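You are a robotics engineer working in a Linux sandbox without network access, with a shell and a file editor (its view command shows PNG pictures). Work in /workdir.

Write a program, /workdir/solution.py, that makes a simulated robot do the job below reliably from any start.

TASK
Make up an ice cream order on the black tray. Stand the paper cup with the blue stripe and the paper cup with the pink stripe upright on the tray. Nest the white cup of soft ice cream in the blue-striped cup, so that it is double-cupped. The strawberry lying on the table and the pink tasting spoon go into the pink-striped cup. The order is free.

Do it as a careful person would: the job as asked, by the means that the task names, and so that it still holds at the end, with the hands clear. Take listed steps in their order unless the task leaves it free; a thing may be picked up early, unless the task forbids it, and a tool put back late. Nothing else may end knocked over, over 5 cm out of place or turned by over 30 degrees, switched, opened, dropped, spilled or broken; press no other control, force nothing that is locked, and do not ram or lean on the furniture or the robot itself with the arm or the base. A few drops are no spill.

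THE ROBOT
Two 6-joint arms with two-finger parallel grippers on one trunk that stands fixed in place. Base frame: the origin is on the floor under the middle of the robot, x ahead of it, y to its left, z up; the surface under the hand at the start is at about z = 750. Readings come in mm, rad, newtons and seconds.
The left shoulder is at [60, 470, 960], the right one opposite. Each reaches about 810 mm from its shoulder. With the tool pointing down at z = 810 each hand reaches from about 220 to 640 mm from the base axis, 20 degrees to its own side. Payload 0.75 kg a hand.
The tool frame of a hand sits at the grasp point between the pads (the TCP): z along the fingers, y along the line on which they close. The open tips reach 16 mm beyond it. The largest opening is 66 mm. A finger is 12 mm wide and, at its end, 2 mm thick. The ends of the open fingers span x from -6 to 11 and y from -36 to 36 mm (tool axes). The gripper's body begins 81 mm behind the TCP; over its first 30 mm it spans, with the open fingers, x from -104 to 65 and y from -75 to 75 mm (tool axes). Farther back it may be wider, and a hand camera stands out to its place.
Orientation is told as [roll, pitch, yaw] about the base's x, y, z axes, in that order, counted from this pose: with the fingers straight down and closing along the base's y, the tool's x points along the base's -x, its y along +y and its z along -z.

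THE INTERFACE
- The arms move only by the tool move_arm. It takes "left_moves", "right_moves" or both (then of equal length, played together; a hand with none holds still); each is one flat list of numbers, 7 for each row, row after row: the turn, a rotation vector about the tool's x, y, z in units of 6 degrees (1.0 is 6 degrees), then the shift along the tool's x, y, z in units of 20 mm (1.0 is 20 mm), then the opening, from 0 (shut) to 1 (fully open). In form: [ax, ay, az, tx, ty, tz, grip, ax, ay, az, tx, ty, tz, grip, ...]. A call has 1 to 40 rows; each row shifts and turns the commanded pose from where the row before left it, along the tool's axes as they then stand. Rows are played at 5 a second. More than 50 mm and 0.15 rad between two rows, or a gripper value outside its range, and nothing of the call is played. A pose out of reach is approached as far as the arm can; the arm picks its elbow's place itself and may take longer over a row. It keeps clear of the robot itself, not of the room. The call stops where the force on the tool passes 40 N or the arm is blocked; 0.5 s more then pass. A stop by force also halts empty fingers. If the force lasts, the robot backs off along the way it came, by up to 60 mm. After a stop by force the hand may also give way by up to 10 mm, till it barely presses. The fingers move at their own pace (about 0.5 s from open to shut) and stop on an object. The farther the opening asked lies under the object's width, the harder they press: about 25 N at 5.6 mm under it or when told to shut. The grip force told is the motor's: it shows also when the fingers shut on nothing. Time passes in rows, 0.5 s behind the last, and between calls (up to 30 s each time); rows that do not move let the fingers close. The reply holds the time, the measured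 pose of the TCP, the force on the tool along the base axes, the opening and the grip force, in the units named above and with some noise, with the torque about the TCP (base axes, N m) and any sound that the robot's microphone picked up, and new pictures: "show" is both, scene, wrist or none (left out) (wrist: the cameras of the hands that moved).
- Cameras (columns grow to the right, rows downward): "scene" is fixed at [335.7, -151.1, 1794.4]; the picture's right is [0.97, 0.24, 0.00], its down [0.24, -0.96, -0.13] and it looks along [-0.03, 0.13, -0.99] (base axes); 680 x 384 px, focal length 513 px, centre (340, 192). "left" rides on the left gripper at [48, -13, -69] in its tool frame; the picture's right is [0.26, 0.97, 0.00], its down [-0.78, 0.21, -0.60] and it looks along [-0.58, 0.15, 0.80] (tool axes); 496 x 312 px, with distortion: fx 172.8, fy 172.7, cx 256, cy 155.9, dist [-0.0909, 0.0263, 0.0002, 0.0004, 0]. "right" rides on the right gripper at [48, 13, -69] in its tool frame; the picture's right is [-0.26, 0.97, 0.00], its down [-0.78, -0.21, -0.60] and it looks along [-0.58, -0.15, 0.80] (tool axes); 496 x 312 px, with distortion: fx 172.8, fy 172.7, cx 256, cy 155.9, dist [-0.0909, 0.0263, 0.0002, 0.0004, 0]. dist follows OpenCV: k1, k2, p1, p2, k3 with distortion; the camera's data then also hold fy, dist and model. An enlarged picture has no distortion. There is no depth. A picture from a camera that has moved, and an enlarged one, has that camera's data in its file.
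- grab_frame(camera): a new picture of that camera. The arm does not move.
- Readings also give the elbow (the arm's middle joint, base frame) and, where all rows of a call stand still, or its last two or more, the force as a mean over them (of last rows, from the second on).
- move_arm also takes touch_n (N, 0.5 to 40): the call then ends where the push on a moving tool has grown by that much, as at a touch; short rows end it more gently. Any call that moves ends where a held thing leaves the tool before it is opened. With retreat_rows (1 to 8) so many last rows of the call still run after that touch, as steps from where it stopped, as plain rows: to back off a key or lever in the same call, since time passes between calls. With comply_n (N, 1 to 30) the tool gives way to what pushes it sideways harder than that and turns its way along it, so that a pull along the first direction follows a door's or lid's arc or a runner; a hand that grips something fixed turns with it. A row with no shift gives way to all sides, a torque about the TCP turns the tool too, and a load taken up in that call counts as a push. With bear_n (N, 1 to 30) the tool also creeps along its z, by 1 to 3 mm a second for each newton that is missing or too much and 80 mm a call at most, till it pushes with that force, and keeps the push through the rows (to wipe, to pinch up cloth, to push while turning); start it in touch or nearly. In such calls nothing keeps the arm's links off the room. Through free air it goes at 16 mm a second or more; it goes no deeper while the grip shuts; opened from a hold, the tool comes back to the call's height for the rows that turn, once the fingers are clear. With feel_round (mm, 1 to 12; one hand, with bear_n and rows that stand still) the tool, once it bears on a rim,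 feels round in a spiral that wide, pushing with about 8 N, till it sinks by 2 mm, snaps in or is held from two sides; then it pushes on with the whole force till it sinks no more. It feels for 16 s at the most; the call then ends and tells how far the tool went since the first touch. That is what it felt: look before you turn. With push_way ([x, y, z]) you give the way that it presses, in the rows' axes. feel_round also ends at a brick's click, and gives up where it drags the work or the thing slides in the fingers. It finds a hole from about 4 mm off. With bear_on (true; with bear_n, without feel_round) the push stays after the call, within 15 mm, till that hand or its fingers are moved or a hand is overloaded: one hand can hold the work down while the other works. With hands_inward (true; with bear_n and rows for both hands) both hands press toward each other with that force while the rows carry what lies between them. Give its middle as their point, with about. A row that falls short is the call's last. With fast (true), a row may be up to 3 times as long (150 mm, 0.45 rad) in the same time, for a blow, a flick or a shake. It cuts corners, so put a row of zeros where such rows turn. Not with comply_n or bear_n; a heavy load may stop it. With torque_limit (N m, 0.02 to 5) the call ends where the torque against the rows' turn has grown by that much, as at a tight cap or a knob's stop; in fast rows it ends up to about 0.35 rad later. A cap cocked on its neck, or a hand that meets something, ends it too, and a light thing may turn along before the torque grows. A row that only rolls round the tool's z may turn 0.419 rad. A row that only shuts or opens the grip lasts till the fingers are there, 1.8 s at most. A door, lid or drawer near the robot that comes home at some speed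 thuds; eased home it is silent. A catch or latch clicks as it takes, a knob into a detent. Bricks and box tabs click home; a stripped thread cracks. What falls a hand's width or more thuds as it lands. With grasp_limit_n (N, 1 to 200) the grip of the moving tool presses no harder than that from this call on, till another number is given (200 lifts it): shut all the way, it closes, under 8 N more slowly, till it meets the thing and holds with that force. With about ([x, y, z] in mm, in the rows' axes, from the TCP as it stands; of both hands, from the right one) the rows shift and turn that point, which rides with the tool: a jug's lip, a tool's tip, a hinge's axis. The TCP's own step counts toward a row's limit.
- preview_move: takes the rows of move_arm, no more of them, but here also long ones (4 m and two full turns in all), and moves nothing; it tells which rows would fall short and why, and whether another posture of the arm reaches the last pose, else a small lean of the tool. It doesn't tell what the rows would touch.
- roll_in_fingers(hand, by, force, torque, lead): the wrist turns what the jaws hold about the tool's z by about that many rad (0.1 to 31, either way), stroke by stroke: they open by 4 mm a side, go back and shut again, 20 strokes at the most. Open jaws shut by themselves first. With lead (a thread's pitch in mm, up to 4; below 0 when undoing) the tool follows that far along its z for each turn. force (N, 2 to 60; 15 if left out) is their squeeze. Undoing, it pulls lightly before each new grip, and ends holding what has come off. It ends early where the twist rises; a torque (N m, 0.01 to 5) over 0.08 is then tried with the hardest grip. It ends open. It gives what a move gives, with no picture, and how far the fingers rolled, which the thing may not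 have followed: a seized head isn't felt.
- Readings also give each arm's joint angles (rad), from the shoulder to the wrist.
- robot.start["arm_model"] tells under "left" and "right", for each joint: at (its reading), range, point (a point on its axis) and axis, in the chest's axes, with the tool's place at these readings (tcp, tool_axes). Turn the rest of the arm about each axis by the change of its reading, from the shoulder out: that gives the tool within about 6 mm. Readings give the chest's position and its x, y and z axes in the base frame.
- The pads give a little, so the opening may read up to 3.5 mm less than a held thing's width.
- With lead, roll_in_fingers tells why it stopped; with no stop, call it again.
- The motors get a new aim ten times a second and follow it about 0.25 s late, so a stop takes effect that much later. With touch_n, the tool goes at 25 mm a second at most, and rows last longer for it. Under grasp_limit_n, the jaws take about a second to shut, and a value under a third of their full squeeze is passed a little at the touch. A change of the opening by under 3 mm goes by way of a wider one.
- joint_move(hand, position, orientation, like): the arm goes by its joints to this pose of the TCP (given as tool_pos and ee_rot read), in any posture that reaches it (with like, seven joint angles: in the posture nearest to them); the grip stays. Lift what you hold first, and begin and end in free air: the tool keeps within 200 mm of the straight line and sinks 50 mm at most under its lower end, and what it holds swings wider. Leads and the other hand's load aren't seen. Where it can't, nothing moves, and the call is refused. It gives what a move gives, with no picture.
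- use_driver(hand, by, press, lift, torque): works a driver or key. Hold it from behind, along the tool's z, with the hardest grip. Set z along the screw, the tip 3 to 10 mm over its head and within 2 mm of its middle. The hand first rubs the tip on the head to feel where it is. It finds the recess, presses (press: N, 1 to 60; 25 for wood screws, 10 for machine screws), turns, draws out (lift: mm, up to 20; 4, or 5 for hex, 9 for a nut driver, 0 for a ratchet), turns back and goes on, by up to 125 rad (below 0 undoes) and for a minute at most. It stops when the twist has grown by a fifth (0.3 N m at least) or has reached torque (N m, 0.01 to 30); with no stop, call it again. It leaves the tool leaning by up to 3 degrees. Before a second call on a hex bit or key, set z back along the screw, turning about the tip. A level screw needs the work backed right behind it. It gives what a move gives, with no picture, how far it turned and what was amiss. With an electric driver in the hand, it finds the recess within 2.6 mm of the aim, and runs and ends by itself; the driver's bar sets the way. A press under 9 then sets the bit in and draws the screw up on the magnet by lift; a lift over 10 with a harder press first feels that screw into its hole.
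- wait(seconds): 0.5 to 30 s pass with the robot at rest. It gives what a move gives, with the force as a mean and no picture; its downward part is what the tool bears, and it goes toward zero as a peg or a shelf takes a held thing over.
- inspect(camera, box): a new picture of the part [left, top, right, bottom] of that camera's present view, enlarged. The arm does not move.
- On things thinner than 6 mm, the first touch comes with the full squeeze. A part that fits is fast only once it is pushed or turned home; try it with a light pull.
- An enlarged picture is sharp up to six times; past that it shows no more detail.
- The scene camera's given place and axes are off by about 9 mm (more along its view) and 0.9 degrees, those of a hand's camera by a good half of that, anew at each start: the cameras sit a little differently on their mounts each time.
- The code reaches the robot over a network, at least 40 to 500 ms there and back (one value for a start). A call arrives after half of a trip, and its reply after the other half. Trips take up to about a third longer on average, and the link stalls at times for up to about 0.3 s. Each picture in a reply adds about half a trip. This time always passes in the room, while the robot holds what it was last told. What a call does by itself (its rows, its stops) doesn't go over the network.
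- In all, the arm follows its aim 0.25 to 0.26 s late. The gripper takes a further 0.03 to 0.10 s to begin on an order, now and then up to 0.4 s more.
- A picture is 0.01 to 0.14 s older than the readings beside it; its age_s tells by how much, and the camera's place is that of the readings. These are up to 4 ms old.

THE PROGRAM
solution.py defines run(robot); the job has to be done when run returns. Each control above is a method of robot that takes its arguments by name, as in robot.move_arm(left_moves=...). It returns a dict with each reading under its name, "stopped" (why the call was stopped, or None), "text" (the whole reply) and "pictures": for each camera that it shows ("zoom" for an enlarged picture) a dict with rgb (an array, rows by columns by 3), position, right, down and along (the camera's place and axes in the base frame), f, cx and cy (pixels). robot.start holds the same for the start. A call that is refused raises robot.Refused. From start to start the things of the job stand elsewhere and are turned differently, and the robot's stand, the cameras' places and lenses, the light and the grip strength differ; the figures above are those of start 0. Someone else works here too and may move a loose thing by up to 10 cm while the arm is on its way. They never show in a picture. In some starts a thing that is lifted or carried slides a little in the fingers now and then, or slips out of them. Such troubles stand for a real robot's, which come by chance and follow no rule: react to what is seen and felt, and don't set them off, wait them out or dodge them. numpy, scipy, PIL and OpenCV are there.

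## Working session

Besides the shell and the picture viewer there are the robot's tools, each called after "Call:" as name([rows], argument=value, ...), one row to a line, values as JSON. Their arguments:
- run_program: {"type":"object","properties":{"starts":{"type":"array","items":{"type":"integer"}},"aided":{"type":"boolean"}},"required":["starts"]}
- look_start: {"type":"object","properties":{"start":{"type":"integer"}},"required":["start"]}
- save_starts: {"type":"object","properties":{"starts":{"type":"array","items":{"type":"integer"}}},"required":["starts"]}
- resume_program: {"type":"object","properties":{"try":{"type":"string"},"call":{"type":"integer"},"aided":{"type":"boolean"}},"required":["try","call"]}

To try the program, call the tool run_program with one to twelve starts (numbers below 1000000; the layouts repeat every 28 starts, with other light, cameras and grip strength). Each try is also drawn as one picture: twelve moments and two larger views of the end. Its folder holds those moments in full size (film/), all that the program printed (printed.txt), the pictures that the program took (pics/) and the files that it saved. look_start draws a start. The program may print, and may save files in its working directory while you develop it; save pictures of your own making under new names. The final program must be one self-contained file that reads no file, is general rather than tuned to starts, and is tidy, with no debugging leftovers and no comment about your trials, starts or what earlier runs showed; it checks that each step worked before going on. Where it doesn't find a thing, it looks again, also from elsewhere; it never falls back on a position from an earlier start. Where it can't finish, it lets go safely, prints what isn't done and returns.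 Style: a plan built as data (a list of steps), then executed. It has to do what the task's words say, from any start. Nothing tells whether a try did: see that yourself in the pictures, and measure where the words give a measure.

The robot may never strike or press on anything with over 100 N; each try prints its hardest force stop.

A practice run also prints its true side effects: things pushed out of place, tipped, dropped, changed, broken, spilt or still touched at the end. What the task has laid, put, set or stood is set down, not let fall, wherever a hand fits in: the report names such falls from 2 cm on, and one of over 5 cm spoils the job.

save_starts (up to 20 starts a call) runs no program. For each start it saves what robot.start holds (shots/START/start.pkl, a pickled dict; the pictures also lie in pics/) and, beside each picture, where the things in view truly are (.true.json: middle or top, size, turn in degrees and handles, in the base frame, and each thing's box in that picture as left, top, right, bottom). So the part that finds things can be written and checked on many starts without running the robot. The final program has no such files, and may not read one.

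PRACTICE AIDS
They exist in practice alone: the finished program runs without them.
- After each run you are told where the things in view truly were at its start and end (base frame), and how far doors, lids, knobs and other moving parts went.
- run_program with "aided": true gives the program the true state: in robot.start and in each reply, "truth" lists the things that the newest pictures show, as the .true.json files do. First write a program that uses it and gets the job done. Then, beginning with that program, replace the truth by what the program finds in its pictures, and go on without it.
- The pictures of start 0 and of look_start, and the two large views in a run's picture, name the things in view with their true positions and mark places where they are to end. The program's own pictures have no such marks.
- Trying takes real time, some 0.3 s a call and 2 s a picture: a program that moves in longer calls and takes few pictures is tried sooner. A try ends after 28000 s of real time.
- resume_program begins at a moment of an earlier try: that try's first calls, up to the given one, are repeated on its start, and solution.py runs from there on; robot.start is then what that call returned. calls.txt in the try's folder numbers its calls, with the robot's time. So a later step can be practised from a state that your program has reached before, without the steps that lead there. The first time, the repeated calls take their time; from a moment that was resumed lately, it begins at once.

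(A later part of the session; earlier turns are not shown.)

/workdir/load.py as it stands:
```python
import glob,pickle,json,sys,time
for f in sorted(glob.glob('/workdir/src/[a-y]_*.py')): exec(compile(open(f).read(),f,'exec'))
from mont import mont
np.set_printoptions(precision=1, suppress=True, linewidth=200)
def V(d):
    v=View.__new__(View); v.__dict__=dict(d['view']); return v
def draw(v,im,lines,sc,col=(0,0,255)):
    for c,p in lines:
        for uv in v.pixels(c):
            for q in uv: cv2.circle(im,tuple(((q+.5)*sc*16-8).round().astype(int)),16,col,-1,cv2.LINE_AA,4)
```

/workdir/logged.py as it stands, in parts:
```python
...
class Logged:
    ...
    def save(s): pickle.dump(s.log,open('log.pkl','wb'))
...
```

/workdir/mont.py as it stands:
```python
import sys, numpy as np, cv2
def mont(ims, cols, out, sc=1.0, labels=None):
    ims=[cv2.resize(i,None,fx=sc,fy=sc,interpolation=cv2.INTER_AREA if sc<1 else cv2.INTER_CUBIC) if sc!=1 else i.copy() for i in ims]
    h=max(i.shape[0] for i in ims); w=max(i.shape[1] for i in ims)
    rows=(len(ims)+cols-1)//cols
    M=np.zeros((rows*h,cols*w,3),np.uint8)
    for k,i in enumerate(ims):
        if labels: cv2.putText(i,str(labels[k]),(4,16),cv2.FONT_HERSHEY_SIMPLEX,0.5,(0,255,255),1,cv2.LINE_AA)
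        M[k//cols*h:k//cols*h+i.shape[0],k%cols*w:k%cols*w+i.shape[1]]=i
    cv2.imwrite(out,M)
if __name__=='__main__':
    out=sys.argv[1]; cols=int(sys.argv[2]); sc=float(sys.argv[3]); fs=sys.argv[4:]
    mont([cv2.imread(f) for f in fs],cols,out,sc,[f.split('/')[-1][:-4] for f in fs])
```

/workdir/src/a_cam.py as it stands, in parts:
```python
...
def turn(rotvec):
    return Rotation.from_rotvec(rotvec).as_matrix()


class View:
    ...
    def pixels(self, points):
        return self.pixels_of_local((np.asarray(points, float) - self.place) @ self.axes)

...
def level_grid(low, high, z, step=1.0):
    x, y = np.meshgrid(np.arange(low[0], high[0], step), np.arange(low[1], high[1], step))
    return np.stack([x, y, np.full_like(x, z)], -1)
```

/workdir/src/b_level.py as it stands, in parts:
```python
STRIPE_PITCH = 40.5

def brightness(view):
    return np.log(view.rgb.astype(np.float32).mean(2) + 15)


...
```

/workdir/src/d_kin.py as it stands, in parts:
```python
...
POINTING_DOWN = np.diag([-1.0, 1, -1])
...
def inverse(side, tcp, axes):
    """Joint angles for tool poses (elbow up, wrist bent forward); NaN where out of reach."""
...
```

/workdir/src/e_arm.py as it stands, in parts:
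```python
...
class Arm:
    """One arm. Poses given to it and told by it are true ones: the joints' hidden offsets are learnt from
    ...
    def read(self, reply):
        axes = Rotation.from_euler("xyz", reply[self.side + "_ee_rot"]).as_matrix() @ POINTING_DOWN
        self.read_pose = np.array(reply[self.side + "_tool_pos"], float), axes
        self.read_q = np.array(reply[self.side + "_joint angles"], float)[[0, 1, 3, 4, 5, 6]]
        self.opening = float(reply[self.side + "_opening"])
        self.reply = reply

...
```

View /workdir/w/m1.png

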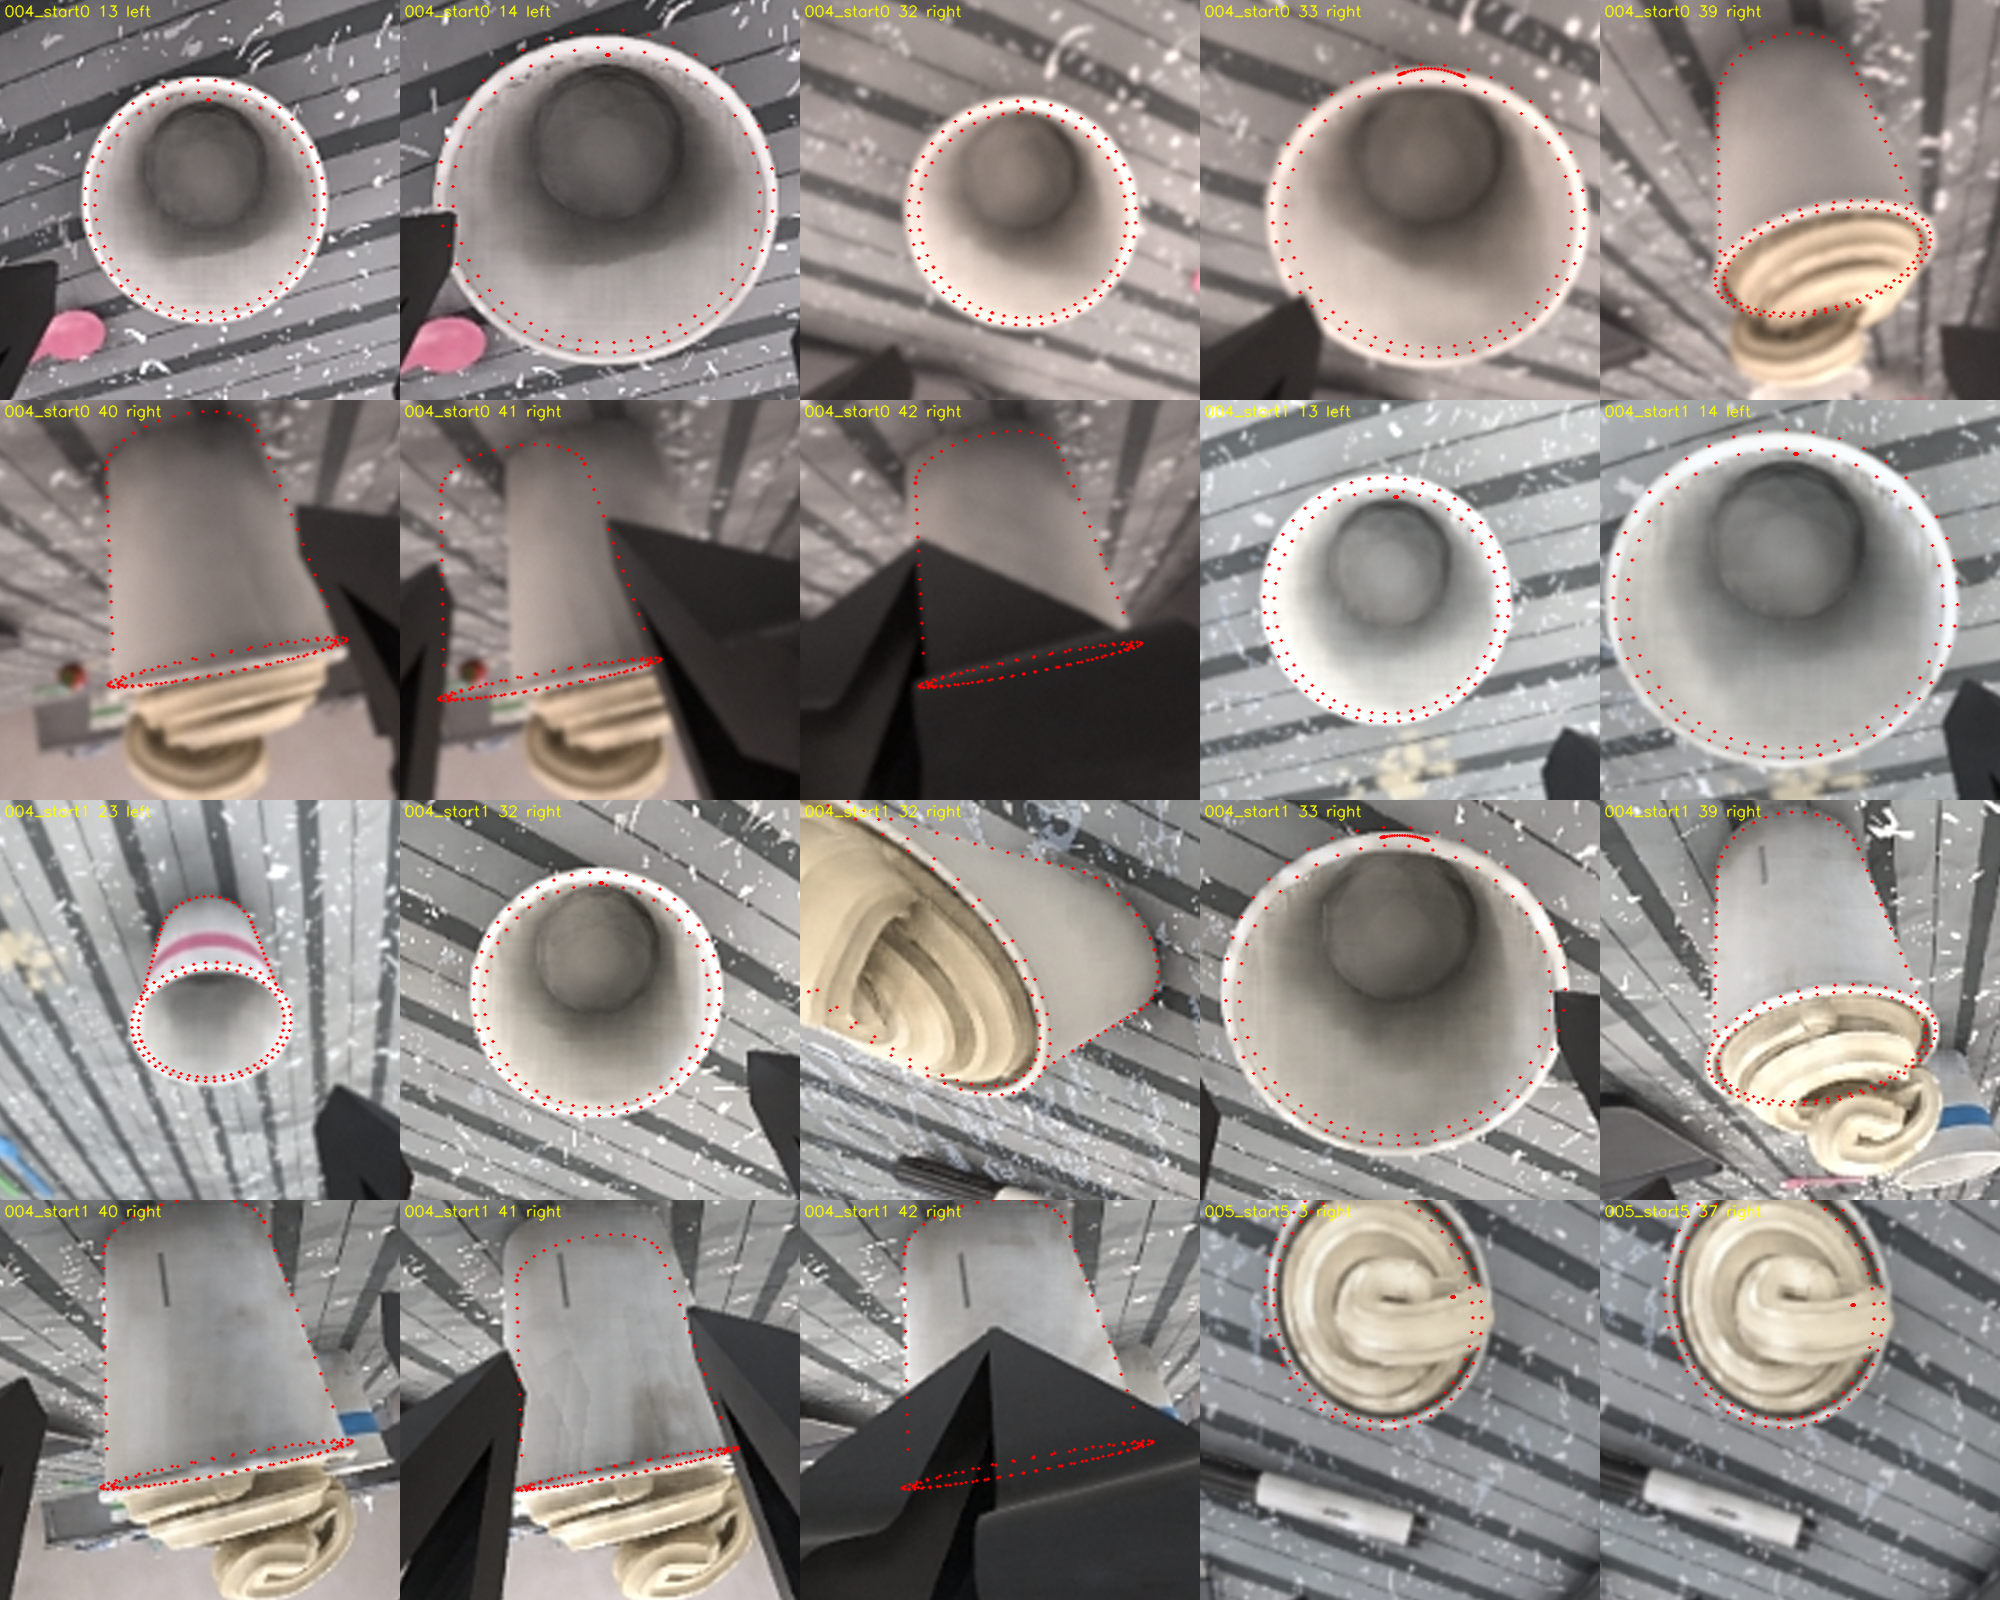

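```bash
cd /workdir && cat > src/f_see.py <<'E'
CUP_HEIGHT, FOOT_RADIUS, WALL_SLOPE, RIM_RADIUS, BEAD = 69.7, 25.5, 0.126, 34.7, 1.4


def circle(radius, z, angles):
    return np.stack(np.broadcast_arrays(radius * np.cos(angles), radius * np.sin(angles), z), -1)


class Edges:
    """A view's edges at one blur, for matching outlines against them."""

    def __init__(self, view, blur):
        self.view, self.blur = view, blur
        image = cv2.GaussianBlur(brightness(view), (0, 0), blur)
        slope = np.dstack([cv2.Sobel(image, -1, 1, 0), cv2.Sobel(image, -1, 0, 1)]) * blur / 8
        self.field = slope / np.sqrt((slope ** 2).sum(2, keepdims=True) + 0.02 ** 2)

    def match(self, lines):
        """How well the edges follow each of N outlines. Each line is (corners of shape (N, M, 3), kind): an
        "edge" of either sense, a bright "ridge", or the border of something "dark" on its left."""
        total = length_in_all = length_seen = 0
        for corners, kind in lines:
            uv = self.view.pixels(corners).astype(np.float32)
            way, middle = np.diff(uv, axis=1), (uv[:, 1:] + uv[:, :-1]) / 2
            length = np.linalg.norm(way, axis=-1) + 1e-6
            left = way[..., ::-1] * np.float32([1, -1]) / length[..., None]
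            if kind == "ridge":
                distance = np.linalg.norm(corners[:, :1] - self.view.place, axis=-1, keepdims=True)
                half = np.hypot(BEAD * self.view.matrix[0, 0] / distance, self.blur + 0.3).astype(np.float32)
                right_side, left_side = ((self.at(middle + s * half * left) * left).sum(-1) for s in (-1, 1))
                agreement = 0.7 * right_side * np.abs(right_side) - 0.3 * left_side * np.abs(left_side)
            else:
                edge = self.at(middle)
                across = (edge * left).sum(-1)
                agreement = -across * np.abs(across) if kind == "dark" else 2 * across ** 2 - (edge ** 2).sum(-1)
            seen = length * cv2.remap(self.view.usable, middle, None, cv2.INTER_NEAREST)
            total = total + (agreement * seen).sum(1)
            length_in_all, length_seen = length_in_all + length.sum(1), length_seen + seen.sum(1)
        return total / np.maximum(length_seen, 0.75 * length_in_all)

    def at(self, pixels):
        return cv2.remap(self.field, pixels, None, cv2.INTER_LINEAR)


def cup_outline(view, feet, count, filled=False):
    """The lines that upright cups standing at `feet` (N, 3) show to a view."""
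    feet = feet[:, None]
    offset = view.place - feet
    facing, away = np.arctan2(offset[..., 1], offset[..., 0]), np.linalg.norm(offset[..., :2], axis=-1)
    side = np.arccos(np.minimum((FOOT_RADIUS + WALL_SLOPE * offset[..., 2]) / away, 1))
    steep = (offset[..., 2] - CUP_HEIGHT) / away
    arc = np.clip(np.pi / 2 + (0.8 if filled else 8) * steep, np.pi / 2, np.pi)
    heights = np.linspace(0, 0.85 * CUP_HEIGHT, count // 4 + 1) * np.minimum(side, 1)
    return [(feet + circle(RIM_RADIUS, CUP_HEIGHT, facing + arc * np.linspace(-1, 1, count + 1)), "ridge"),
            (feet + circle(FOOT_RADIUS, 0.0, facing + side * np.linspace(-1, 1, count // 4 + 1)), "edge"),
            *((feet + circle(FOOT_RADIUS + WALL_SLOPE * heights, heights, facing + s * side), "edge") for s in (-1, 1))]


def climb(score, start, steps, rounds=3):
    """The best parameters near `start` on ever finer grids, and their score."""
    grid = np.stack(np.meshgrid(*[np.arange(-3, 4) * step if step else [0] for step in steps]), -1).reshape(-1, len(steps))
    for k in range(rounds):
        scores = score(start + grid / 2.5 ** k)
        start = start + grid[scores.argmax()] / 2.5 ** k
    return start, scores.max()


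def find_rims(view, middle, reach, z, most=8):
    """Upright cups standing at height z within `reach` of `middle`, as (foot, score), the best first."""
    grain = np.linalg.norm(np.append(middle, z + CUP_HEIGHT) - view.place) / view.matrix[0, 0]
    step = max(3.0, 1.5 * grain)
    grid = level_grid(middle - reach, middle + reach, z, step)
    coarse, fine = Edges(view, max(0.8, 0.55 * step / grain)), Edges(view, 0.8)
    scores = np.array([coarse.match(cup_outline(view, row, 20)) for row in grid])
    peaks = np.argwhere((scores == ndimage.maximum_filter(scores, int(40 / step))) & (scores > 0.1))
    peaks = sorted(map(tuple, peaks), key=lambda peak: -scores[peak])[:most]
    found = [climb(lambda feet: fine.match(cup_outline(view, feet, 64)), grid[peak], [step / 2, step / 2, 0]) for peak in peaks]
    return sorted(found, key=lambda cup: -cup[1])
E
cat > t.py <<'E'
from load import *
S=pickle.load(open('w/scene.pkl','rb'))
rows=[]
for i,d in enumerate(S):
    v=V(d); t0=time.time(); F=find_rims(v,np.array([430.,60]),np.array([260,620]),750,12)
    C=[t for t in d['truth'] if 'cup' in t['name']]
    txt=''; used=set()
    for t in C:
        e=[np.linalg.norm(f[:2]-t['centre'][:2]) for f,s in F]; k=int(np.argmin(e))
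        if e[k]<32: used.add(k); txt+=f" {t['name'][:2]} {F[k][1]:.2f}"; rows.append([i,*t['centre'][:2],*F[k][0][:2],F[k][1]])
        else: txt+=f" {t['name'][:2]} ----"
    print(i,round(time.time()-t0,1),txt,'| false',[(round(s,2),f[:2].astype(int).tolist()) for k,(f,s) in enumerate(F) if k not in used][:3])
rows=np.array(rows); np.save('w/rows.npy',rows)
rows=rows[rows[:,5]>0.4]
a=[];b=[]
for i in range(28):
    r=rows[rows[:,0]==i]
    if len(r)>1: a.append(r[:,1:3]-r[:,1:3].mean(0)); b.append(r[:,3:5]-r[:,3:5].mean(0)); print(i,(r[:,3:5]-r[:,1:3]).mean(0),(r[:,3:5]-r[:,1:3]).std(0),round((r[:,1]-r[:,3]).mean()+S[i]['phase'],1))
a=np.vstack(a);b=np.vstack(b); print(np.linalg.lstsq(a,b,rcond=None)[0].round(4).tolist())
E
python3 t.py
```

```text
0 2.4  bl 0.39 sm 0.52 pi 0.79 | false [(np.float32(0.36), [476, 267]), (np.float32(0.32), [420, 329]), (np.float32(0.3), [537, -249])]
1 1.5  bl 0.78 sm 0.31 pi 0.83 | false [(np.float32(0.78), [611, 589]), (np.float32(0.7), [500, 589]), (np.float32(0.29), [221, 330])]
2 1.7  bl 0.63 sm 0.38 pi 0.72 | false [(np.float32(0.66), [491, 683]), (np.float32(0.33), [439, -72]), (np.float32(0.33), [246, -176])]
3 2.0  bl 0.71 sm 0.33 pi 0.76 | false [(np.float32(0.34), [399, -228]), (np.float32(0.33), [245, -293]), (np.float32(0.29), [246, -320])]
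4 1.6  bl 0.73 sm 0.41 pi 0.71 | false [(np.float32(0.7), [461, 637]), (np.float32(0.67), [567, 537]), (np.float32(0.67), [456, 537])]
5 1.8  bl 0.81 sm 0.35 pi 0.83 pa 0.66 | false [(np.float32(0.82), [575, 543]), (np.float32(0.69), [579, 643]), (np.float32(0.68), [469, 644])]
6 1.8  bl 0.80 sm 0.36 pi 0.88 | false [(np.float32(0.32), [454, -65]), (np.float32(0.29), [491, -66]), (np.float32(0.28), [271, -509])]
7 1.5  bl 0.81 sm 0.54 pi 0.88 | false [(np.float32(0.32), [308, 34]), (np.float32(0.29), [230, -114]), (np.float32(0.28), [270, 45])]
8 1.8  bl 0.69 sm 0.55 pi 0.76 | false [(np.float32(0.81), [614, 547]), (np.float32(0.69), [509, 647]), (np.float32(0.67), [503, 547])]
9 1.5  bl 0.74 sm 0.49 pi 0.78 | false [(np.float32(0.81), [664, 554]), (np.float32(0.7), [668, 654]), (np.float32(0.66), [559, 654])]
10 1.7  bl 0.30 sm 0.32 pi 0.56 | false [(np.float32(0.38), [328, -184]), (np.float32(0.31), [330, -251]), (np.float32(0.3), [674, -198])]
11 1.6  bl 0.83 sm ---- pi 0.71 | false [(np.float32(0.82), [500, 580]), (np.float32(0.8), [504, 681]), (np.float32(0.73), [610, 581])]
12 2.3  bl 0.81 sm 0.51 pi 0.66 | false [(np.float32(0.35), [544, 49]), (np.float32(0.35), [328, -360]), (np.float32(0.32), [502, 46])]
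13 1.8  bl ---- sm ---- pi 0.56 pa 0.65 | false [(np.float32(0.67), [559, 542]), (np.float32(0.43), [457, 366]), (np.float32(0.35), [535, -396])]
14 2.5  bl 0.90 sm 0.27 pi 0.82 | false [(np.float32(0.32), [276, 355]), (np.float32(0.31), [345, 403]), (np.float32(0.29), [376, -37])]
15 1.4  bl 0.83 sm 0.37 pi 0.83 | false [(np.float32(0.72), [665, 538]), (np.float32(0.63), [556, 538]), (np.float32(0.62), [561, 637])]
16 2.0  bl 0.53 sm 0.37 pi 0.79 | false [(np.float32(0.74), [507, 592]), (np.float32(0.72), [616, 592]), (np.float32(0.33), [618, 626])]
17 1.6  bl 0.76 sm 0.44 pi 0.89 | false [(np.float32(0.3), [527, -131]), (np.float32(0.29), [411, 321]), (np.float32(0.29), [451, -125])]
18 1.5  bl 0.61 sm 0.52 pi 0.77 | false [(np.float32(0.79), [559, 535]), (np.float32(0.71), [564, 635]), (np.float32(0.69), [449, 534])]
19 1.6  bl 0.78 sm 0.45 pi 0.78 | false [(np.float32(0.78), [612, 395]), (np.float32(0.7), [507, 495]), (np.float32(0.68), [503, 396])]
20 1.4  bl 0.58 sm ---- pi 0.87 | false [(np.float32(0.74), [614, 585]), (np.float32(0.68), [504, 585]), (np.float32(0.37), [396, 374])]
21 1.4  bl 0.87 sm 0.39 pi 0.79 | false [(np.float32(0.47), [616, 586]), (np.float32(0.36), [458, 413]), (np.float32(0.32), [634, 626])]
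22 2.3  bl 0.86 sm 0.57 pi 0.71 | false [(np.float32(0.45), [401, 543]), (np.float32(0.32), [533, 191]), (np.float32(0.31), [606, 183])]
23 1.8  bl 0.71 sm 0.51 pi 0.77 | false [(np.float32(0.32), [209, 628]), (np.float32(0.31), [256, 642]), (np.float32(0.29), [302, 599])]
24 1.7  bl 0.71 sm 0.41 pi 0.90 | false [(np.float32(0.33), [493, 26]), (np.float32(0.28), [240, -555]), (np.float32(0.27), [250, -13])]
25 2.0  bl ---- sm ---- pi 0.75 | false [(np.float32(0.7), [499, 596]), (np.float32(0.62), [609, 595]), (np.float32(0.32), [422, 566])]
26 1.7  bl 0.78 sm 0.47 pi 0.82 | false [(np.float32(0.76), [616, 593]), (np.float32(0.7), [506, 593]), (np.float32(0.26), [223, -238])]
27 1.7  bl 0.85 sm 0.54 pi 0.66 | false [(np.float32(0.67), [509, 592]), (np.float32(0.66), [620, 593]), (np.float32(0.34), [425, -13])]
0 [-2.5  2.4] [0.2 0.7] -13.8
1 [-4.1 -1.2] [0.5 0. ] -4.7
2 [-13.7  -7. ] [0.8 0.2] -4.9
3 [-2.1 -2.6] [0.2 0.4] -14.1
4 [ 2.7 -5.1] [1.6 1.4] -16.7
5 [9.7 3.2] [0.1 0.8] -13.9
6 [-0.3  9.2] [0.3 0.4] -4.5
7 [ 0.2 -1.8] [0.4 0.4] 4.7
8 [-1.1  7.5] [0.1 0.8] -4.5
9 [-1.6 12.9] [0.6 0.7] 5.6
11 [-4.8 -9.5] [0.3 0.3] -5.5
12 [0.6 5.4] [0.2 0.6] -5.0
13 [-5.7  2.2] [0.2 0.3] 25.1
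14 [-2.3 -8.8] [0.1 0.1] -4.9
15 [ 1.8 -2.6] [0.2 0.2] 4.3
16 [2.  1.8] [0.1 0.3] -4.8
17 [ 0.2 -4.3] [0.  0.3] -5.0
18 [-5.7 -4.8] [0.4 1.2] -13.8
19 [-2.4  4.3] [0.3 0.5] -4.9
20 [-0.6 -5.5] [0.6 0.2] -5.5
21 [ 1.3 -2.8] [0.1 0.4] -4.9
22 [-15.3  -0.8] [0.5 0.5] 35.2
23 [-6.  -7.2] [0.8 0.7] 5.2
24 [ 4.9 -4.4] [0.3 1.5] -14.5
26 [1.8 1.5] [0.  0.9] -4.7
27 [4.9 2.8] [0.7 0.2] -5.6
[[1.0012, -0.0046], [0.0001, 1.0041]]
```

```bash
cd /workdir && sed -i 's/STRIPE_PITCH = 40.5/STRIPE_PITCH = 40.4/' src/b_level.py && cat > t.py <<'E'
from load import *
L=pickle.load(open('runs/005_start5/log.pkl','rb'))
class Rb: start=L[0][2]
A=Arm(Rb,'right'); p,R=A.read_pose
for i,(n,k,r) in enumerate(L):
    if n!='move_arm' or 'right_moves' not in k: continue
    for row in np.reshape(k['right_moves'],(-1,7)):
        p=p+R@row[3:6]*20; R=R@turn(np.radians(row[:3]*6))
    A.read(r); q=inverse('right',*A.read_pose); c=inverse('right',p,R)
    print(i,len(k['right_moves'])//7,'q',q*1000,'c-q',(c-q)*1000,'q-read',(q-A.read_q)*1000,'F',r['right_contact_force'])
E
python3 t.py | cut -c1-230
```

```text
2 8 q [ 600.7  143.2 1764.7    6.2 1225.2  -97.4] c-q [-1.4 17.4 -3.6 -4.4  3.7 -3.4] q-read [ 0.7 -1.8  1.7 -0.8  0.2  1.6] F [3.1, 1.4, 6.5]
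3 1 q [ 597.7  144.5 1766.4    6.3 1222.2 -102.4] c-q [ 1.6 16.  -5.4 -4.4  6.8  1.6] q-read [ 0.7 -2.5  0.4 -0.7  0.2  0.6] F [2.2, 2.8, 6.9]
4 4 q [ 588.2  188.2 1808.5   36.1 1147.9 -159.7] c-q [  2.9  10.9   8.2 -12.2  -6.5   6.5] q-read [ 0.2 -1.8  0.5  1.1 -0.1  1.3] F [3.5, 1.0, 7.1]
5 1 q [ 590.1  188.6 1817.2   17.1 1140.1 -150. ] c-q [  6.   10.6   2.1 -12.3   0.8   7.9] q-read [ 0.1 -1.4  2.2  0.1  0.1 -0. ] F [4.7, 1.7, 5.5]
6 1 q [ 591.7  188.7 1817.3   16.6 1142.8 -152.2] c-q [  7.4  10.6 -13.  -12.8   7.4  10.2] q-read [-0.3 -1.3  2.3 -0.4 -0.2 -0.2] F [-8.8, -5.5, -2.4]
7 1 q [ 593.3  188.9 1813.5   16.3 1148.5 -151.4] c-q [  6.9  10.6 -13.5 -13.6   6.2  11.7] q-read [ 0.3 -1.1  1.5 -0.7  0.5  0.6] F [-13.0, -9.2, -2.8]
8 1 q [ 595.8  189.  1812.5   11.9 1148.7 -146.1] c-q [  4.5  10.6 -13.9 -10.3   5.5   8.5] q-read [ 0.8 -3.   0.5 -0.1  0.7  0.9] F [-10.3, -8.2, -2.3]
9 1 q [ 596.4  192.  1823.8   23.3 1126.8 -146.7] c-q [ 4.5 12.   6.3 -5.4 -2.3  7.4] q-read [-0.6 -2.   1.8 -0.7 -0.2  1.3] F [3.0, 1.4, 6.6]
10 1 q [ 594.2  194.5 1825.7   19.4 1125.9 -147.2] c-q [-1.6 10.2  5.2 -9.6  7.6  6.9] q-read [ 1.2 -0.5  1.7  0.4 -0.1  0.8] F [1.1, 1.9, 4.4]
11 1 q [ 593.3  195.3 1825.7   19.1 1127.1 -147.9] c-q [  0.3   9.2   4.  -12.4  11.2   6.7] q-read [ 0.3 -1.7 -0.3  2.1  1.1  0.1] F [1.1, 1.2, 4.1]
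12 1 q [ 594.   194.4 1825.6   16.1 1139.9 -147.7] c-q [  0.5 -17.2  -9.1 -10.4   3.1   5.5] q-read [ 1.  -2.6  1.6  0.1 -0.1  0.3] F [-0.3, 0.1, -7.7]
13 1 q [ 593.8  194.6 1824.4   15.6 1129.6 -147.9] c-q [  1.6 -19.7  -9.2 -10.   -2.    4.8] q-read [ 0.8 -0.4  0.4 -0.4 -1.4  0.1] F [-1.1, -1.1, -6.5]
14 1 q [ 593.1  187.5 1817.3   17.4 1139.1 -149.2] c-q [  2.  -25.1  -9.9 -11.8   9.3   5.5] q-read [ 0.1 -2.5  0.3  1.4 -0.9 -1.2] F [-2.5, -0.6, -9.0]
15 4 q [ 592.6  151.3 1757.7   16.8 1235.  -149. ] c-q [  2.7 -22.7  -9.8 -11.2   9.1   5. ] q-read [-0.4 -2.7  1.7  0.8 -1.  -1. ] F [-2.9, -0.6, -9.4]
16 1 q [ 581.7  163.3 1738.    16.2 1245.8 -159.5] c-q [  2.4  12.6 -10.3 -10.6   6.5   4.1] q-read [ 0.7 -2.7  1.   0.2 -0.2  1.5] F [-13.5, -9.0, -5.5]
17 1 q [ 582.3  167.2 1734.3   16.2 1245.5 -158.9] c-q [  6.7   9.5  -7.3 -10.7   5.9   7.6] q-read [-0.7 -1.8  3.3  0.2 -2.5  2.1] F [-10.2, -7.0, -3.0]
18 1 q [ 584.4  167.5 1733.5   16.4 1245.  -156.9] c-q [  7.5 -18.4   8.2 -10.9  -2.9   9.5] q-read [-0.6 -1.5  2.5  0.4 -1.   2.1] F [14.5, 8.3, 2.2]
19 1 q [ 585.8  167.4 1735.1   16.2 1244.5 -157.5] c-q [  7.1 -20.4  11.8 -10.8  -3.3  12.2] q-read [ 0.8 -1.6  2.1  0.2  0.5  1.5] F [14.7, 8.9, 1.5]
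20 1 q [ 587.3  154.2 1746.6   16.7 1243.2 -155.1] c-q [  7.7 -24.2  13.  -11.3  -6.2  10.2] q-read [-0.7 -2.8  1.6  0.7 -0.8 -0.1] F [14.5, 8.3, -0.1]
21 1 q [ 592.7  150.6 1754.3   16.  1243.9 -148.4] c-q [  7.2 -22.4  12.2 -10.7  -9.8   8.5] q-read [ 0.7 -1.4  0.3 -0.   0.9  1.6] F [14.2, 9.0, 2.2]
22 1 q [ 598.3  149.8 1755.4   14.2 1234.2 -143.4] c-q [ 2.5 12.1 -9.8 -9.  -2.   3.6] q-read [-0.7 -2.2  1.4  2.2 -1.8 -0.4] F [-8.5, -6.8, -2.2]
23 1 q [ 594.4  155.4 1750.5   30.9 1243.1 -153.6] c-q [-2.8  9.7 -7.  -9.4  3.   4.7] q-read [-0.6 -1.6  1.5  0.9  0.1  0.4] F [-12.6, -6.8, -4.1]
24 1 q [ 588.7  156.4 1748.9   21.3 1243.4 -153.1] c-q [  0.8 -19.5  10.8 -13.9  -5.3   8.4] q-read [-1.3 -0.6 -0.1  0.3  0.4  0.9] F [9.2, 7.4, 1.4]
25 1 q [ 599.7  165.  1734.5   17.  1249.4 -143.7] c-q [ 4.3  9.3 -6.1 -9.1 -1.   7.8] q-read [ 0.7 -3.   1.5  0.  -0.6  1.3] F [-11.7, -8.7, -4.2]
26 1 q [ 603.7  166.6 1733.8   13.6 1250.1 -138.6] c-q [  3.2 -20.   11.3  -6.8  -7.1   6.8] q-read [-0.3 -2.4  0.8 -0.4  0.1  1.4] F [12.6, 8.8, 2.4]
27 1 q [ 590.9  153.2 1750.8   17.4 1242.1 -154.8] c-q [ -0.7 -22.8   8.   -6.7  -2.5   5.5] q-read [ 0.9 -1.8  1.8  0.4 -0.9  0.2] F [14.6, 10.2, 1.5]
28 4 q [ 552.5  229.3 1644.5   18.9 1274.4 -193.1] c-q [ -1.8  13.7 -13.5  -8.2   9.8   5.4] q-read [ 0.5 -2.7  2.5 -0.1 -1.6  0.9] F [-14.9, -7.7, -4.6]
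29 1 q [ 550.2  235.  1634.1   18.5 1281.  -193.1] c-q [ -0.1   9.4  -7.4 -10.9   4.2   7.9] q-read [ 0.2 -2.   0.1 -0.5 -0.   0.9] F [-14.3, -8.1, -6.0]
30 1 q [ 549.6  236.4 1644.    15.5 1269.2 -193. ] c-q [ 1.  11.3  8.5 -7.7 -4.2  8.1] q-read [-0.4 -2.6  2.  -0.5  0.2  1. ] F [1.6, 1.3, 5.3]
31 1 q [ 549.6  238.4 1646.7   15.8 1268.5 -188.1] c-q [  2.4 -19.4   6.   -8.1  -3.1   5.8] q-read [-0.4 -2.6  2.7 -0.2 -0.5 -0.1] F [15.1, 8.7, 0.8]
32 1 q [ 549.7  238.5 1640.3   15.9 1268.8 -192. ] c-q [  3.7 -23.7  -4.4  -8.2  -3.1   4. ] q-read [-0.3 -2.5  1.3 -0.1 -0.2 -0. ] F [-1.9, -1.5, -8.8]
33 4 q [ 587.4  156.4 1754.2   16.4 1235.4 -156. ] c-q [  5.7 -21.7   7.5  -8.8  -2.7   9.8] q-read [-0.6 -2.6  2.2  0.4 -0.6 -1. ] F [15.3, 9.0, 1.6]
34 1 q [ 590.   155.2 1756.1   16.5 1234.6 -153.4] c-q [  4.7 -19.5   4.8  -8.9  -0.9   8.9] q-read [ 0.  -1.8  0.1  0.5  0.6  0.6] F [15.5, 8.1, 1.2]
35 1 q [ 591.4  155.5 1755.    16.3 1236.4 -151. ] c-q [  2.9  11.7 -10.   -8.8   5.9   7.2] q-read [-0.6 -3.5  3.   0.3 -0.6  1. ] F [-11.8, -8.5, -3.2]
36 1 q [ 590.9  157.9 1753.5   16.  1237.5 -152.4] c-q [-2.  10.3 -9.3 -8.6  4.8  7.3] q-read [-1.1 -3.1  1.5 -0.   0.5 -0.4] F [-13.6, -7.2, -2.7]
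37 1 q [ 590.5  157.4 1753.5   16.3 1236.1 -152.9] c-q [-1.7 10.8 -9.3 -8.9  6.2  7.8] q-read [-1.5 -3.6  2.5  0.3 -0.9 -0.9] F [-11.8, -7.5, -3.9]
38 18 q [  455.8   401.5  1923.7  1885.1  1224.7 -2390. ] c-q [  1.4  12.3  -8.9  -0.1   7.2 -10.8] q-read [-0.2 -1.5  1.7  0.1  1.7  1. ] F [-13.1, -6.6, 2.7]
39 1 q [  455.6   406.5  1919.8  1880.7  1233.5 -2407.9] c-q [-3.5  7.9 11.  -9.3 -0.4 -7.7] q-read [-1.4 -0.5 -0.2 -2.3  3.5  1.1] F [3.6, 3.3, 4.5]
40 1 q [  453.    405.8  1924.3  1873.5  1230.2 -2396.4] c-q [ -4.8 -19.6  10.3  -8.1  -8.6  -3.9] q-read [-1.  -1.2  2.3  0.5  1.2 -0.4] F [10.0, 5.0, -4.6]
42 16 q [ 452.4  404.2 1926.4 1884.5 1225.3 -828.6] c-q [ -3.8 -22.7   8.   -3.5  -4.8   1.6] q-read [-1.6 -2.8  3.4  1.5  0.3  0.4] F [7.0, 2.8, -5.9]
43 3 q [ 452.4  403.1 1927.1 1882.7 1223.8 -819.6] c-q [ -3.8 -21.6   7.4  -1.7  -3.3  -7.4] q-read [ 0.4 -1.9  4.1  1.7  0.8 -0.6] F [5.0, 2.6, -6.0]
45 3 q [ 452.2  402.1 1927.  1885.1 1223.8 -818.5] c-q [ -3.6 -20.5   7.4  -4.1  -3.3  -8.6] q-read [ 0.2 -2.9  4.   0.1  0.8  0.5] F [3.5, 2.9, -4.5]
46 17 q [ -231.5  -118.4  2419.9  1081.7  1233.2 -2269.8] c-q [ -3.1 -23.2   1.3 -22.5 -11.   13.3] q-read [ 0.5 -1.4  2.9 -0.3  1.2  1.2] F [12.9, -2.4, -2.9]
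47 1 q [ -236.2  -120.9  2420.5  1066.8  1226.3 -2257.9] c-q [  0.1 -20.6 -15.  -22.5 -10.3  15.8] q-read [-0.2 -1.9  1.5  0.8  1.3  0.1] F [-0.2, -0.2, -6.9]
48 5 q [ -227.7   191.7  2494.5  1250.5  1073.6 -2639.9] c-q [ -5.    0.8   2.2 -21.9 -16.9  13.2] q-read [-0.7 -0.3  2.5  0.5  1.6 -0.9] F [4.0, -2.8, 6.0]
49 1 q [ -231.3   195.2  2494.1  1228.3  1063.8 -2640.4] c-q [ -7.9 -30.5 -10.1 -25.1 -15.7  21.1] q-read [-1.3  0.2  0.1 -0.7  0.8  0.6] F [-2.3, 1.3, -9.0]
50 1 q [ -232.6   176.1  2491.5  1222.7  1060.6 -2626.1] c-q [-10.1 -24.6 -12.  -24.  -12.   16.1] q-read [-0.6 -1.9  2.5 -0.3  1.6 -1.1] F [-2.4, 1.1, -8.0]
51 1 q [ -233.1   176.4  2490.8  1223.8  1061.3 -2627.1] c-q [ -9.6 -24.8 -11.3 -25.1 -12.7  17.2] q-read [-1.1 -1.6  1.8  1.8  2.3 -2.1] F [-3.2, 1.4, -10.2]
52 8 q [ -181.7   466.9  2472.4  1426.8   987.8 -2920.4] c-q [ -9.1   5.   -7.1  -7.5 -18.6  -2.6] q-read [ 0.3 -1.1  1.4 -1.2 -0.2  1.6] F [-8.9, -0.3, 8.2]
53 1 q [ -186.5   469.7  2471.3  1427.    980.4 -2940.2] c-q [-15.8 -20.5   6.2 -15.8 -18.9   7.7] q-read [-1.5 -1.3  1.3 -1.   3.4  0.8] F [7.9, -0.2, -7.1]
54 1 q [ -191.9   467.7  2473.7  1422.8   990.9 -2930.1] c-q [-19.  -23.1   7.  -19.3  -4.9   7.1] q-read [ 0.1 -1.3  0.7 -3.2  0.9  1.9] F [9.0, 0.1, -13.2]
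55 1 q [ -198.5   464.5  2475.1  1413.5   987.8 -2929.1] c-q [-13.9 -22.5   6.  -15.7 -18.    6.5] q-read [-1.5 -3.5  2.1 -1.5  1.8  2.9] F [7.8, 0.1, -11.8]
56 1 q [ -186.8   464.   2476.3  1424.8   983.4 -2929.4] c-q [ -8.3 -23.6   5.1  -7.9 -19.3   7.3] q-read [ 0.2 -2.   1.3  0.8  0.4  0.6] F [5.5, -3.4, -11.2]
57 1 q [ -185.6   460.1  2475.7  1426.3   976.1 -2927.3] c-q [-16.1 -19.3  -7.2 -15.1 -14.7  -1.6] q-read [-0.6 -2.9  0.7 -2.7  0.1  1.7] F [-5.7, 2.0, -8.2]
58 1 q [ -193.4   469.3  2473.2  1424.3   996.  -2938. ] c-q [-16.9   0.5  -6.4 -21.8 -10.    6.6] q-read [-1.4 -1.7  2.2 -1.7  1.   1. ] F [-7.5, 2.3, 8.3]
59 1 q [ -193.2   469.9  2472.5  1424.3   996.  -2937.8] c-q [-17.   -0.1  -5.6 -21.8 -10.    6.4] q-read [-1.2 -3.1  1.5 -1.7  1.   3.2] F [-5.8, 3.0, 6.1]
```

```bash
cd /workdir && cat > t.py <<'E'
from load import *
L=pickle.load(open('runs/005_start5/log.pkl','rb'))
class Rb: start=L[0][2]
print({k:v for k,v in Rb.start.items() if k.startswith('right')})
A=Arm(Rb,'right'); p0,R0=A.read_pose; p,R=p0,R0
D=[];qprev=inverse('right',p0,R0)
for i,(n,k,r) in enumerate(L):
    if n!='move_arm' or 'right_moves' not in k: continue
    for row in np.reshape(k['right_moves'],(-1,7)):
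        p=p+R@row[3:6]*20; R=R@turn(np.radians(row[:3]*6))
    A.read(r); q=inverse('right',*A.read_pose); D.append((p,R,q,q-qprev)); qprev=q
P,RR,Q,dQ=(np.array(c) for c in zip(*D))
def cq(x):
    T=turn(x[:3]/1000); return (inverse('right',p0+x[3:6]+(P-p0)@T.T,T@RR)-Q)*1000
m=np.abs(dQ)>0.003
def res(x):
    return np.append((cq(x)-np.sign(dQ)*x[6:12]-x[12:18]*[0,1,1,0,1,0])[m],x[12:18]*0.3)
f=least_squares(res,np.zeros(18),loss='soft_l1',f_scale=2); print(f.x[:6],f.x[6:12],f.x[12:],np.abs(f.fun).mean())
print('start rot',Rotation.from_matrix(turn(f.x[:3]/1000)@R0@POINTING_DOWN).as_euler('xyz')*1000)
print(np.where(m,cq(f.x)*np.sign(dQ),np.nan)[-20:])
for i in range(0,28,3):
    S=pickle.load(open(f'shots/{i}/start.pkl','rb')); print(i,[S[k] for k in ('left_tool_pos','left_ee_rot','left_joint angles','right_ee_rot','right_joint angles')])
E
python3 t.py | cut -c1-700
```

```text
{'right_tool_pos': [276.1, -89.3, 1054.5], 'right_ee_rot': [-0.012, 0.007, -0.002], 'right_contact_force': [-0.7, 0.3, -0.1], 'right_ft_torque': [-0.05, -0.01, 0.0], 'right_opening': 66.1, 'right_gripper_force': 0.0, 'right_joint angles': [1.054, 0.286, 0.0, 1.208, 0.0, 1.663, 1.054], 'right_elbow': [131.8, -348.1, 1232.9]}
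[ 17.7 -13.7   0.5   0.8  -0.    8.5] [ 2.6 15.1  7.5  2.5  3.7  1.7] [  0.  -15.8 -10.1   0.    2.1   0. ] 3.1281823538325417
start rot [ 5.7 -6.7 -1.5]
[[ -1.8   1.8 -20.5   5.6 -12.9   6.6]
 [  nan  -2.6   0.6   3.5   5.6   3.5]
 [  nan   nan  -1.    2.2   2.5   0. ]
 [  nan   nan   nan   2.4  -1.3   5.5]
 [  nan   nan   nan   nan   nan  -3.5]
 [  nan   nan   nan   nan   nan   nan]
 [  3.1  23.2  -3.2   3.5  -1.4  -1.9]
 [  0.2   nan   nan   3.3   0.8   4.3]
 [  3.   -0.   -4.5  -2.6   3.4  -5.6]
 [  0.7 -31.1   nan   5.4   2.6   nan]
 [  nan  25.    nan   4.2  -0.9   7.7]
 [  nan   nan   nan   nan   nan   nan]
 [  3.6   1.8  15.2   9.5   1.7   4.1]
 [  3.2   nan   nan   nan   2.1  -5.7]
 [  6.3   nan   nan   1.8  12.    4.8]
 [  1.3  25.2   nan  -2.    1.2   nan]
 [  4.1   nan   nan   9.3   2.6   nan]
 [  nan  22.1   nan   nan  -1.9   nan]
 [  3.9  -2.5   nan   nan   7.   -4.6]
 [  nan   nan   nan   nan   nan   nan]]
0 [[328.4, 132.0, 1007.5], [0.008, 0.007, -0.002], [0.899, 0.262, 0.0, 1.4, 0.0, 1.492, 0.897], [-0.01, 0.007, 0.0], [1.052, 0.281, 0.0, 1.114, 0.0, 1.761, 1.052]]
3 [[282.8, 64.1, 1082.1], [0.01, 0.005, -0.002], [1.068, 0.408, 0.0, 0.925, 0.0, 1.82, 1.066], [-0.009, 0.007, 0.0], [0.897, 0.244, 0.0, 1.319, 0.002, 1.59, 0.895]]
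6 [[323.2, 265.9, 1102.4], [0.005, 0.007, -0.002], [0.66, -0.072, 0.0, 1.515, 0.0, 1.71, 0.658], [-0.012, 0.009, 0.002], [0.979, 0.658, 0.0, 0.766, 0.0, 1.733, 0.977]]
9 [[376.4, 181.9, 1007.2], [0.009, 0.01, -0.002], [0.738, 0.25, 0.0, 1.417, 0.0, 1.487, 0.735], [-0.01, 0.005, 0.0], [1.044, 0.199, 0.0, 1.21, 0.0, 1.747, 1.042]]
12 [[347.3, 70.6, 1005.9], [0.012, 0.007, 0.0], [0.948, 0.496, 0.0, 1.042, 0.0, 1.618, 0.948], [-0.009, 0.007, 0.002], [0.869, 0.079, 0.0, 1.417, 0.0, 1.658, 0.867]]
15 [[281.4, 72.1, 1076.7], [0.012, 0.006, 0.0], [1.063, 0.37, 0.0, 1.007, 0.0, 1.78, 1.063], [-0.005, 0.009, 0.001], [0.464, 0.138, 0.0, 1.389, 0.0, 1.625, 0.461]]
18 [[282.7, 67.4, 1084.5], [0.012, 0.005, -0.002], [1.066, 0.4, 0.0, 0.934, 0.0, 1.824, 1.063], [-0.009, 0.005, 0.0], [0.869, 0.068, 0.0, 1.44, -0.002, 1.644, 0.867]]
21 [[326.3, 137.2, 1033.1], [0.009, 0.007, 0.0], [0.895, 0.239, 0.0, 1.347, 0.002, 1.567, 0.895], [-0.011, 0.007, 0.0], [0.876, 0.129, 0.0, 1.403, 0.0, 1.621, 0.874]]
24 [[326.8, 137.1, 1041.3], [0.01, 0.007, -0.002], [0.895, 0.239, 0.0, 1.318, 0.0, 1.597, 0.894], [-0.01, 0.009, 0.0], [0.874, 0.117, 0.0, 1.326, 0.0, 1.712, 0.873]]
27 [[367.6, 200.7, 1041.1], [0.009, 0.009, -0.002], [0.719, 0.176, 0.0, 1.407, 0.0, 1.571, 0.717], [-0.012, 0.007, 0.0], [0.955, 0.529, 0.0, 0.918, 0.0, 1.709, 0.953]]
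```

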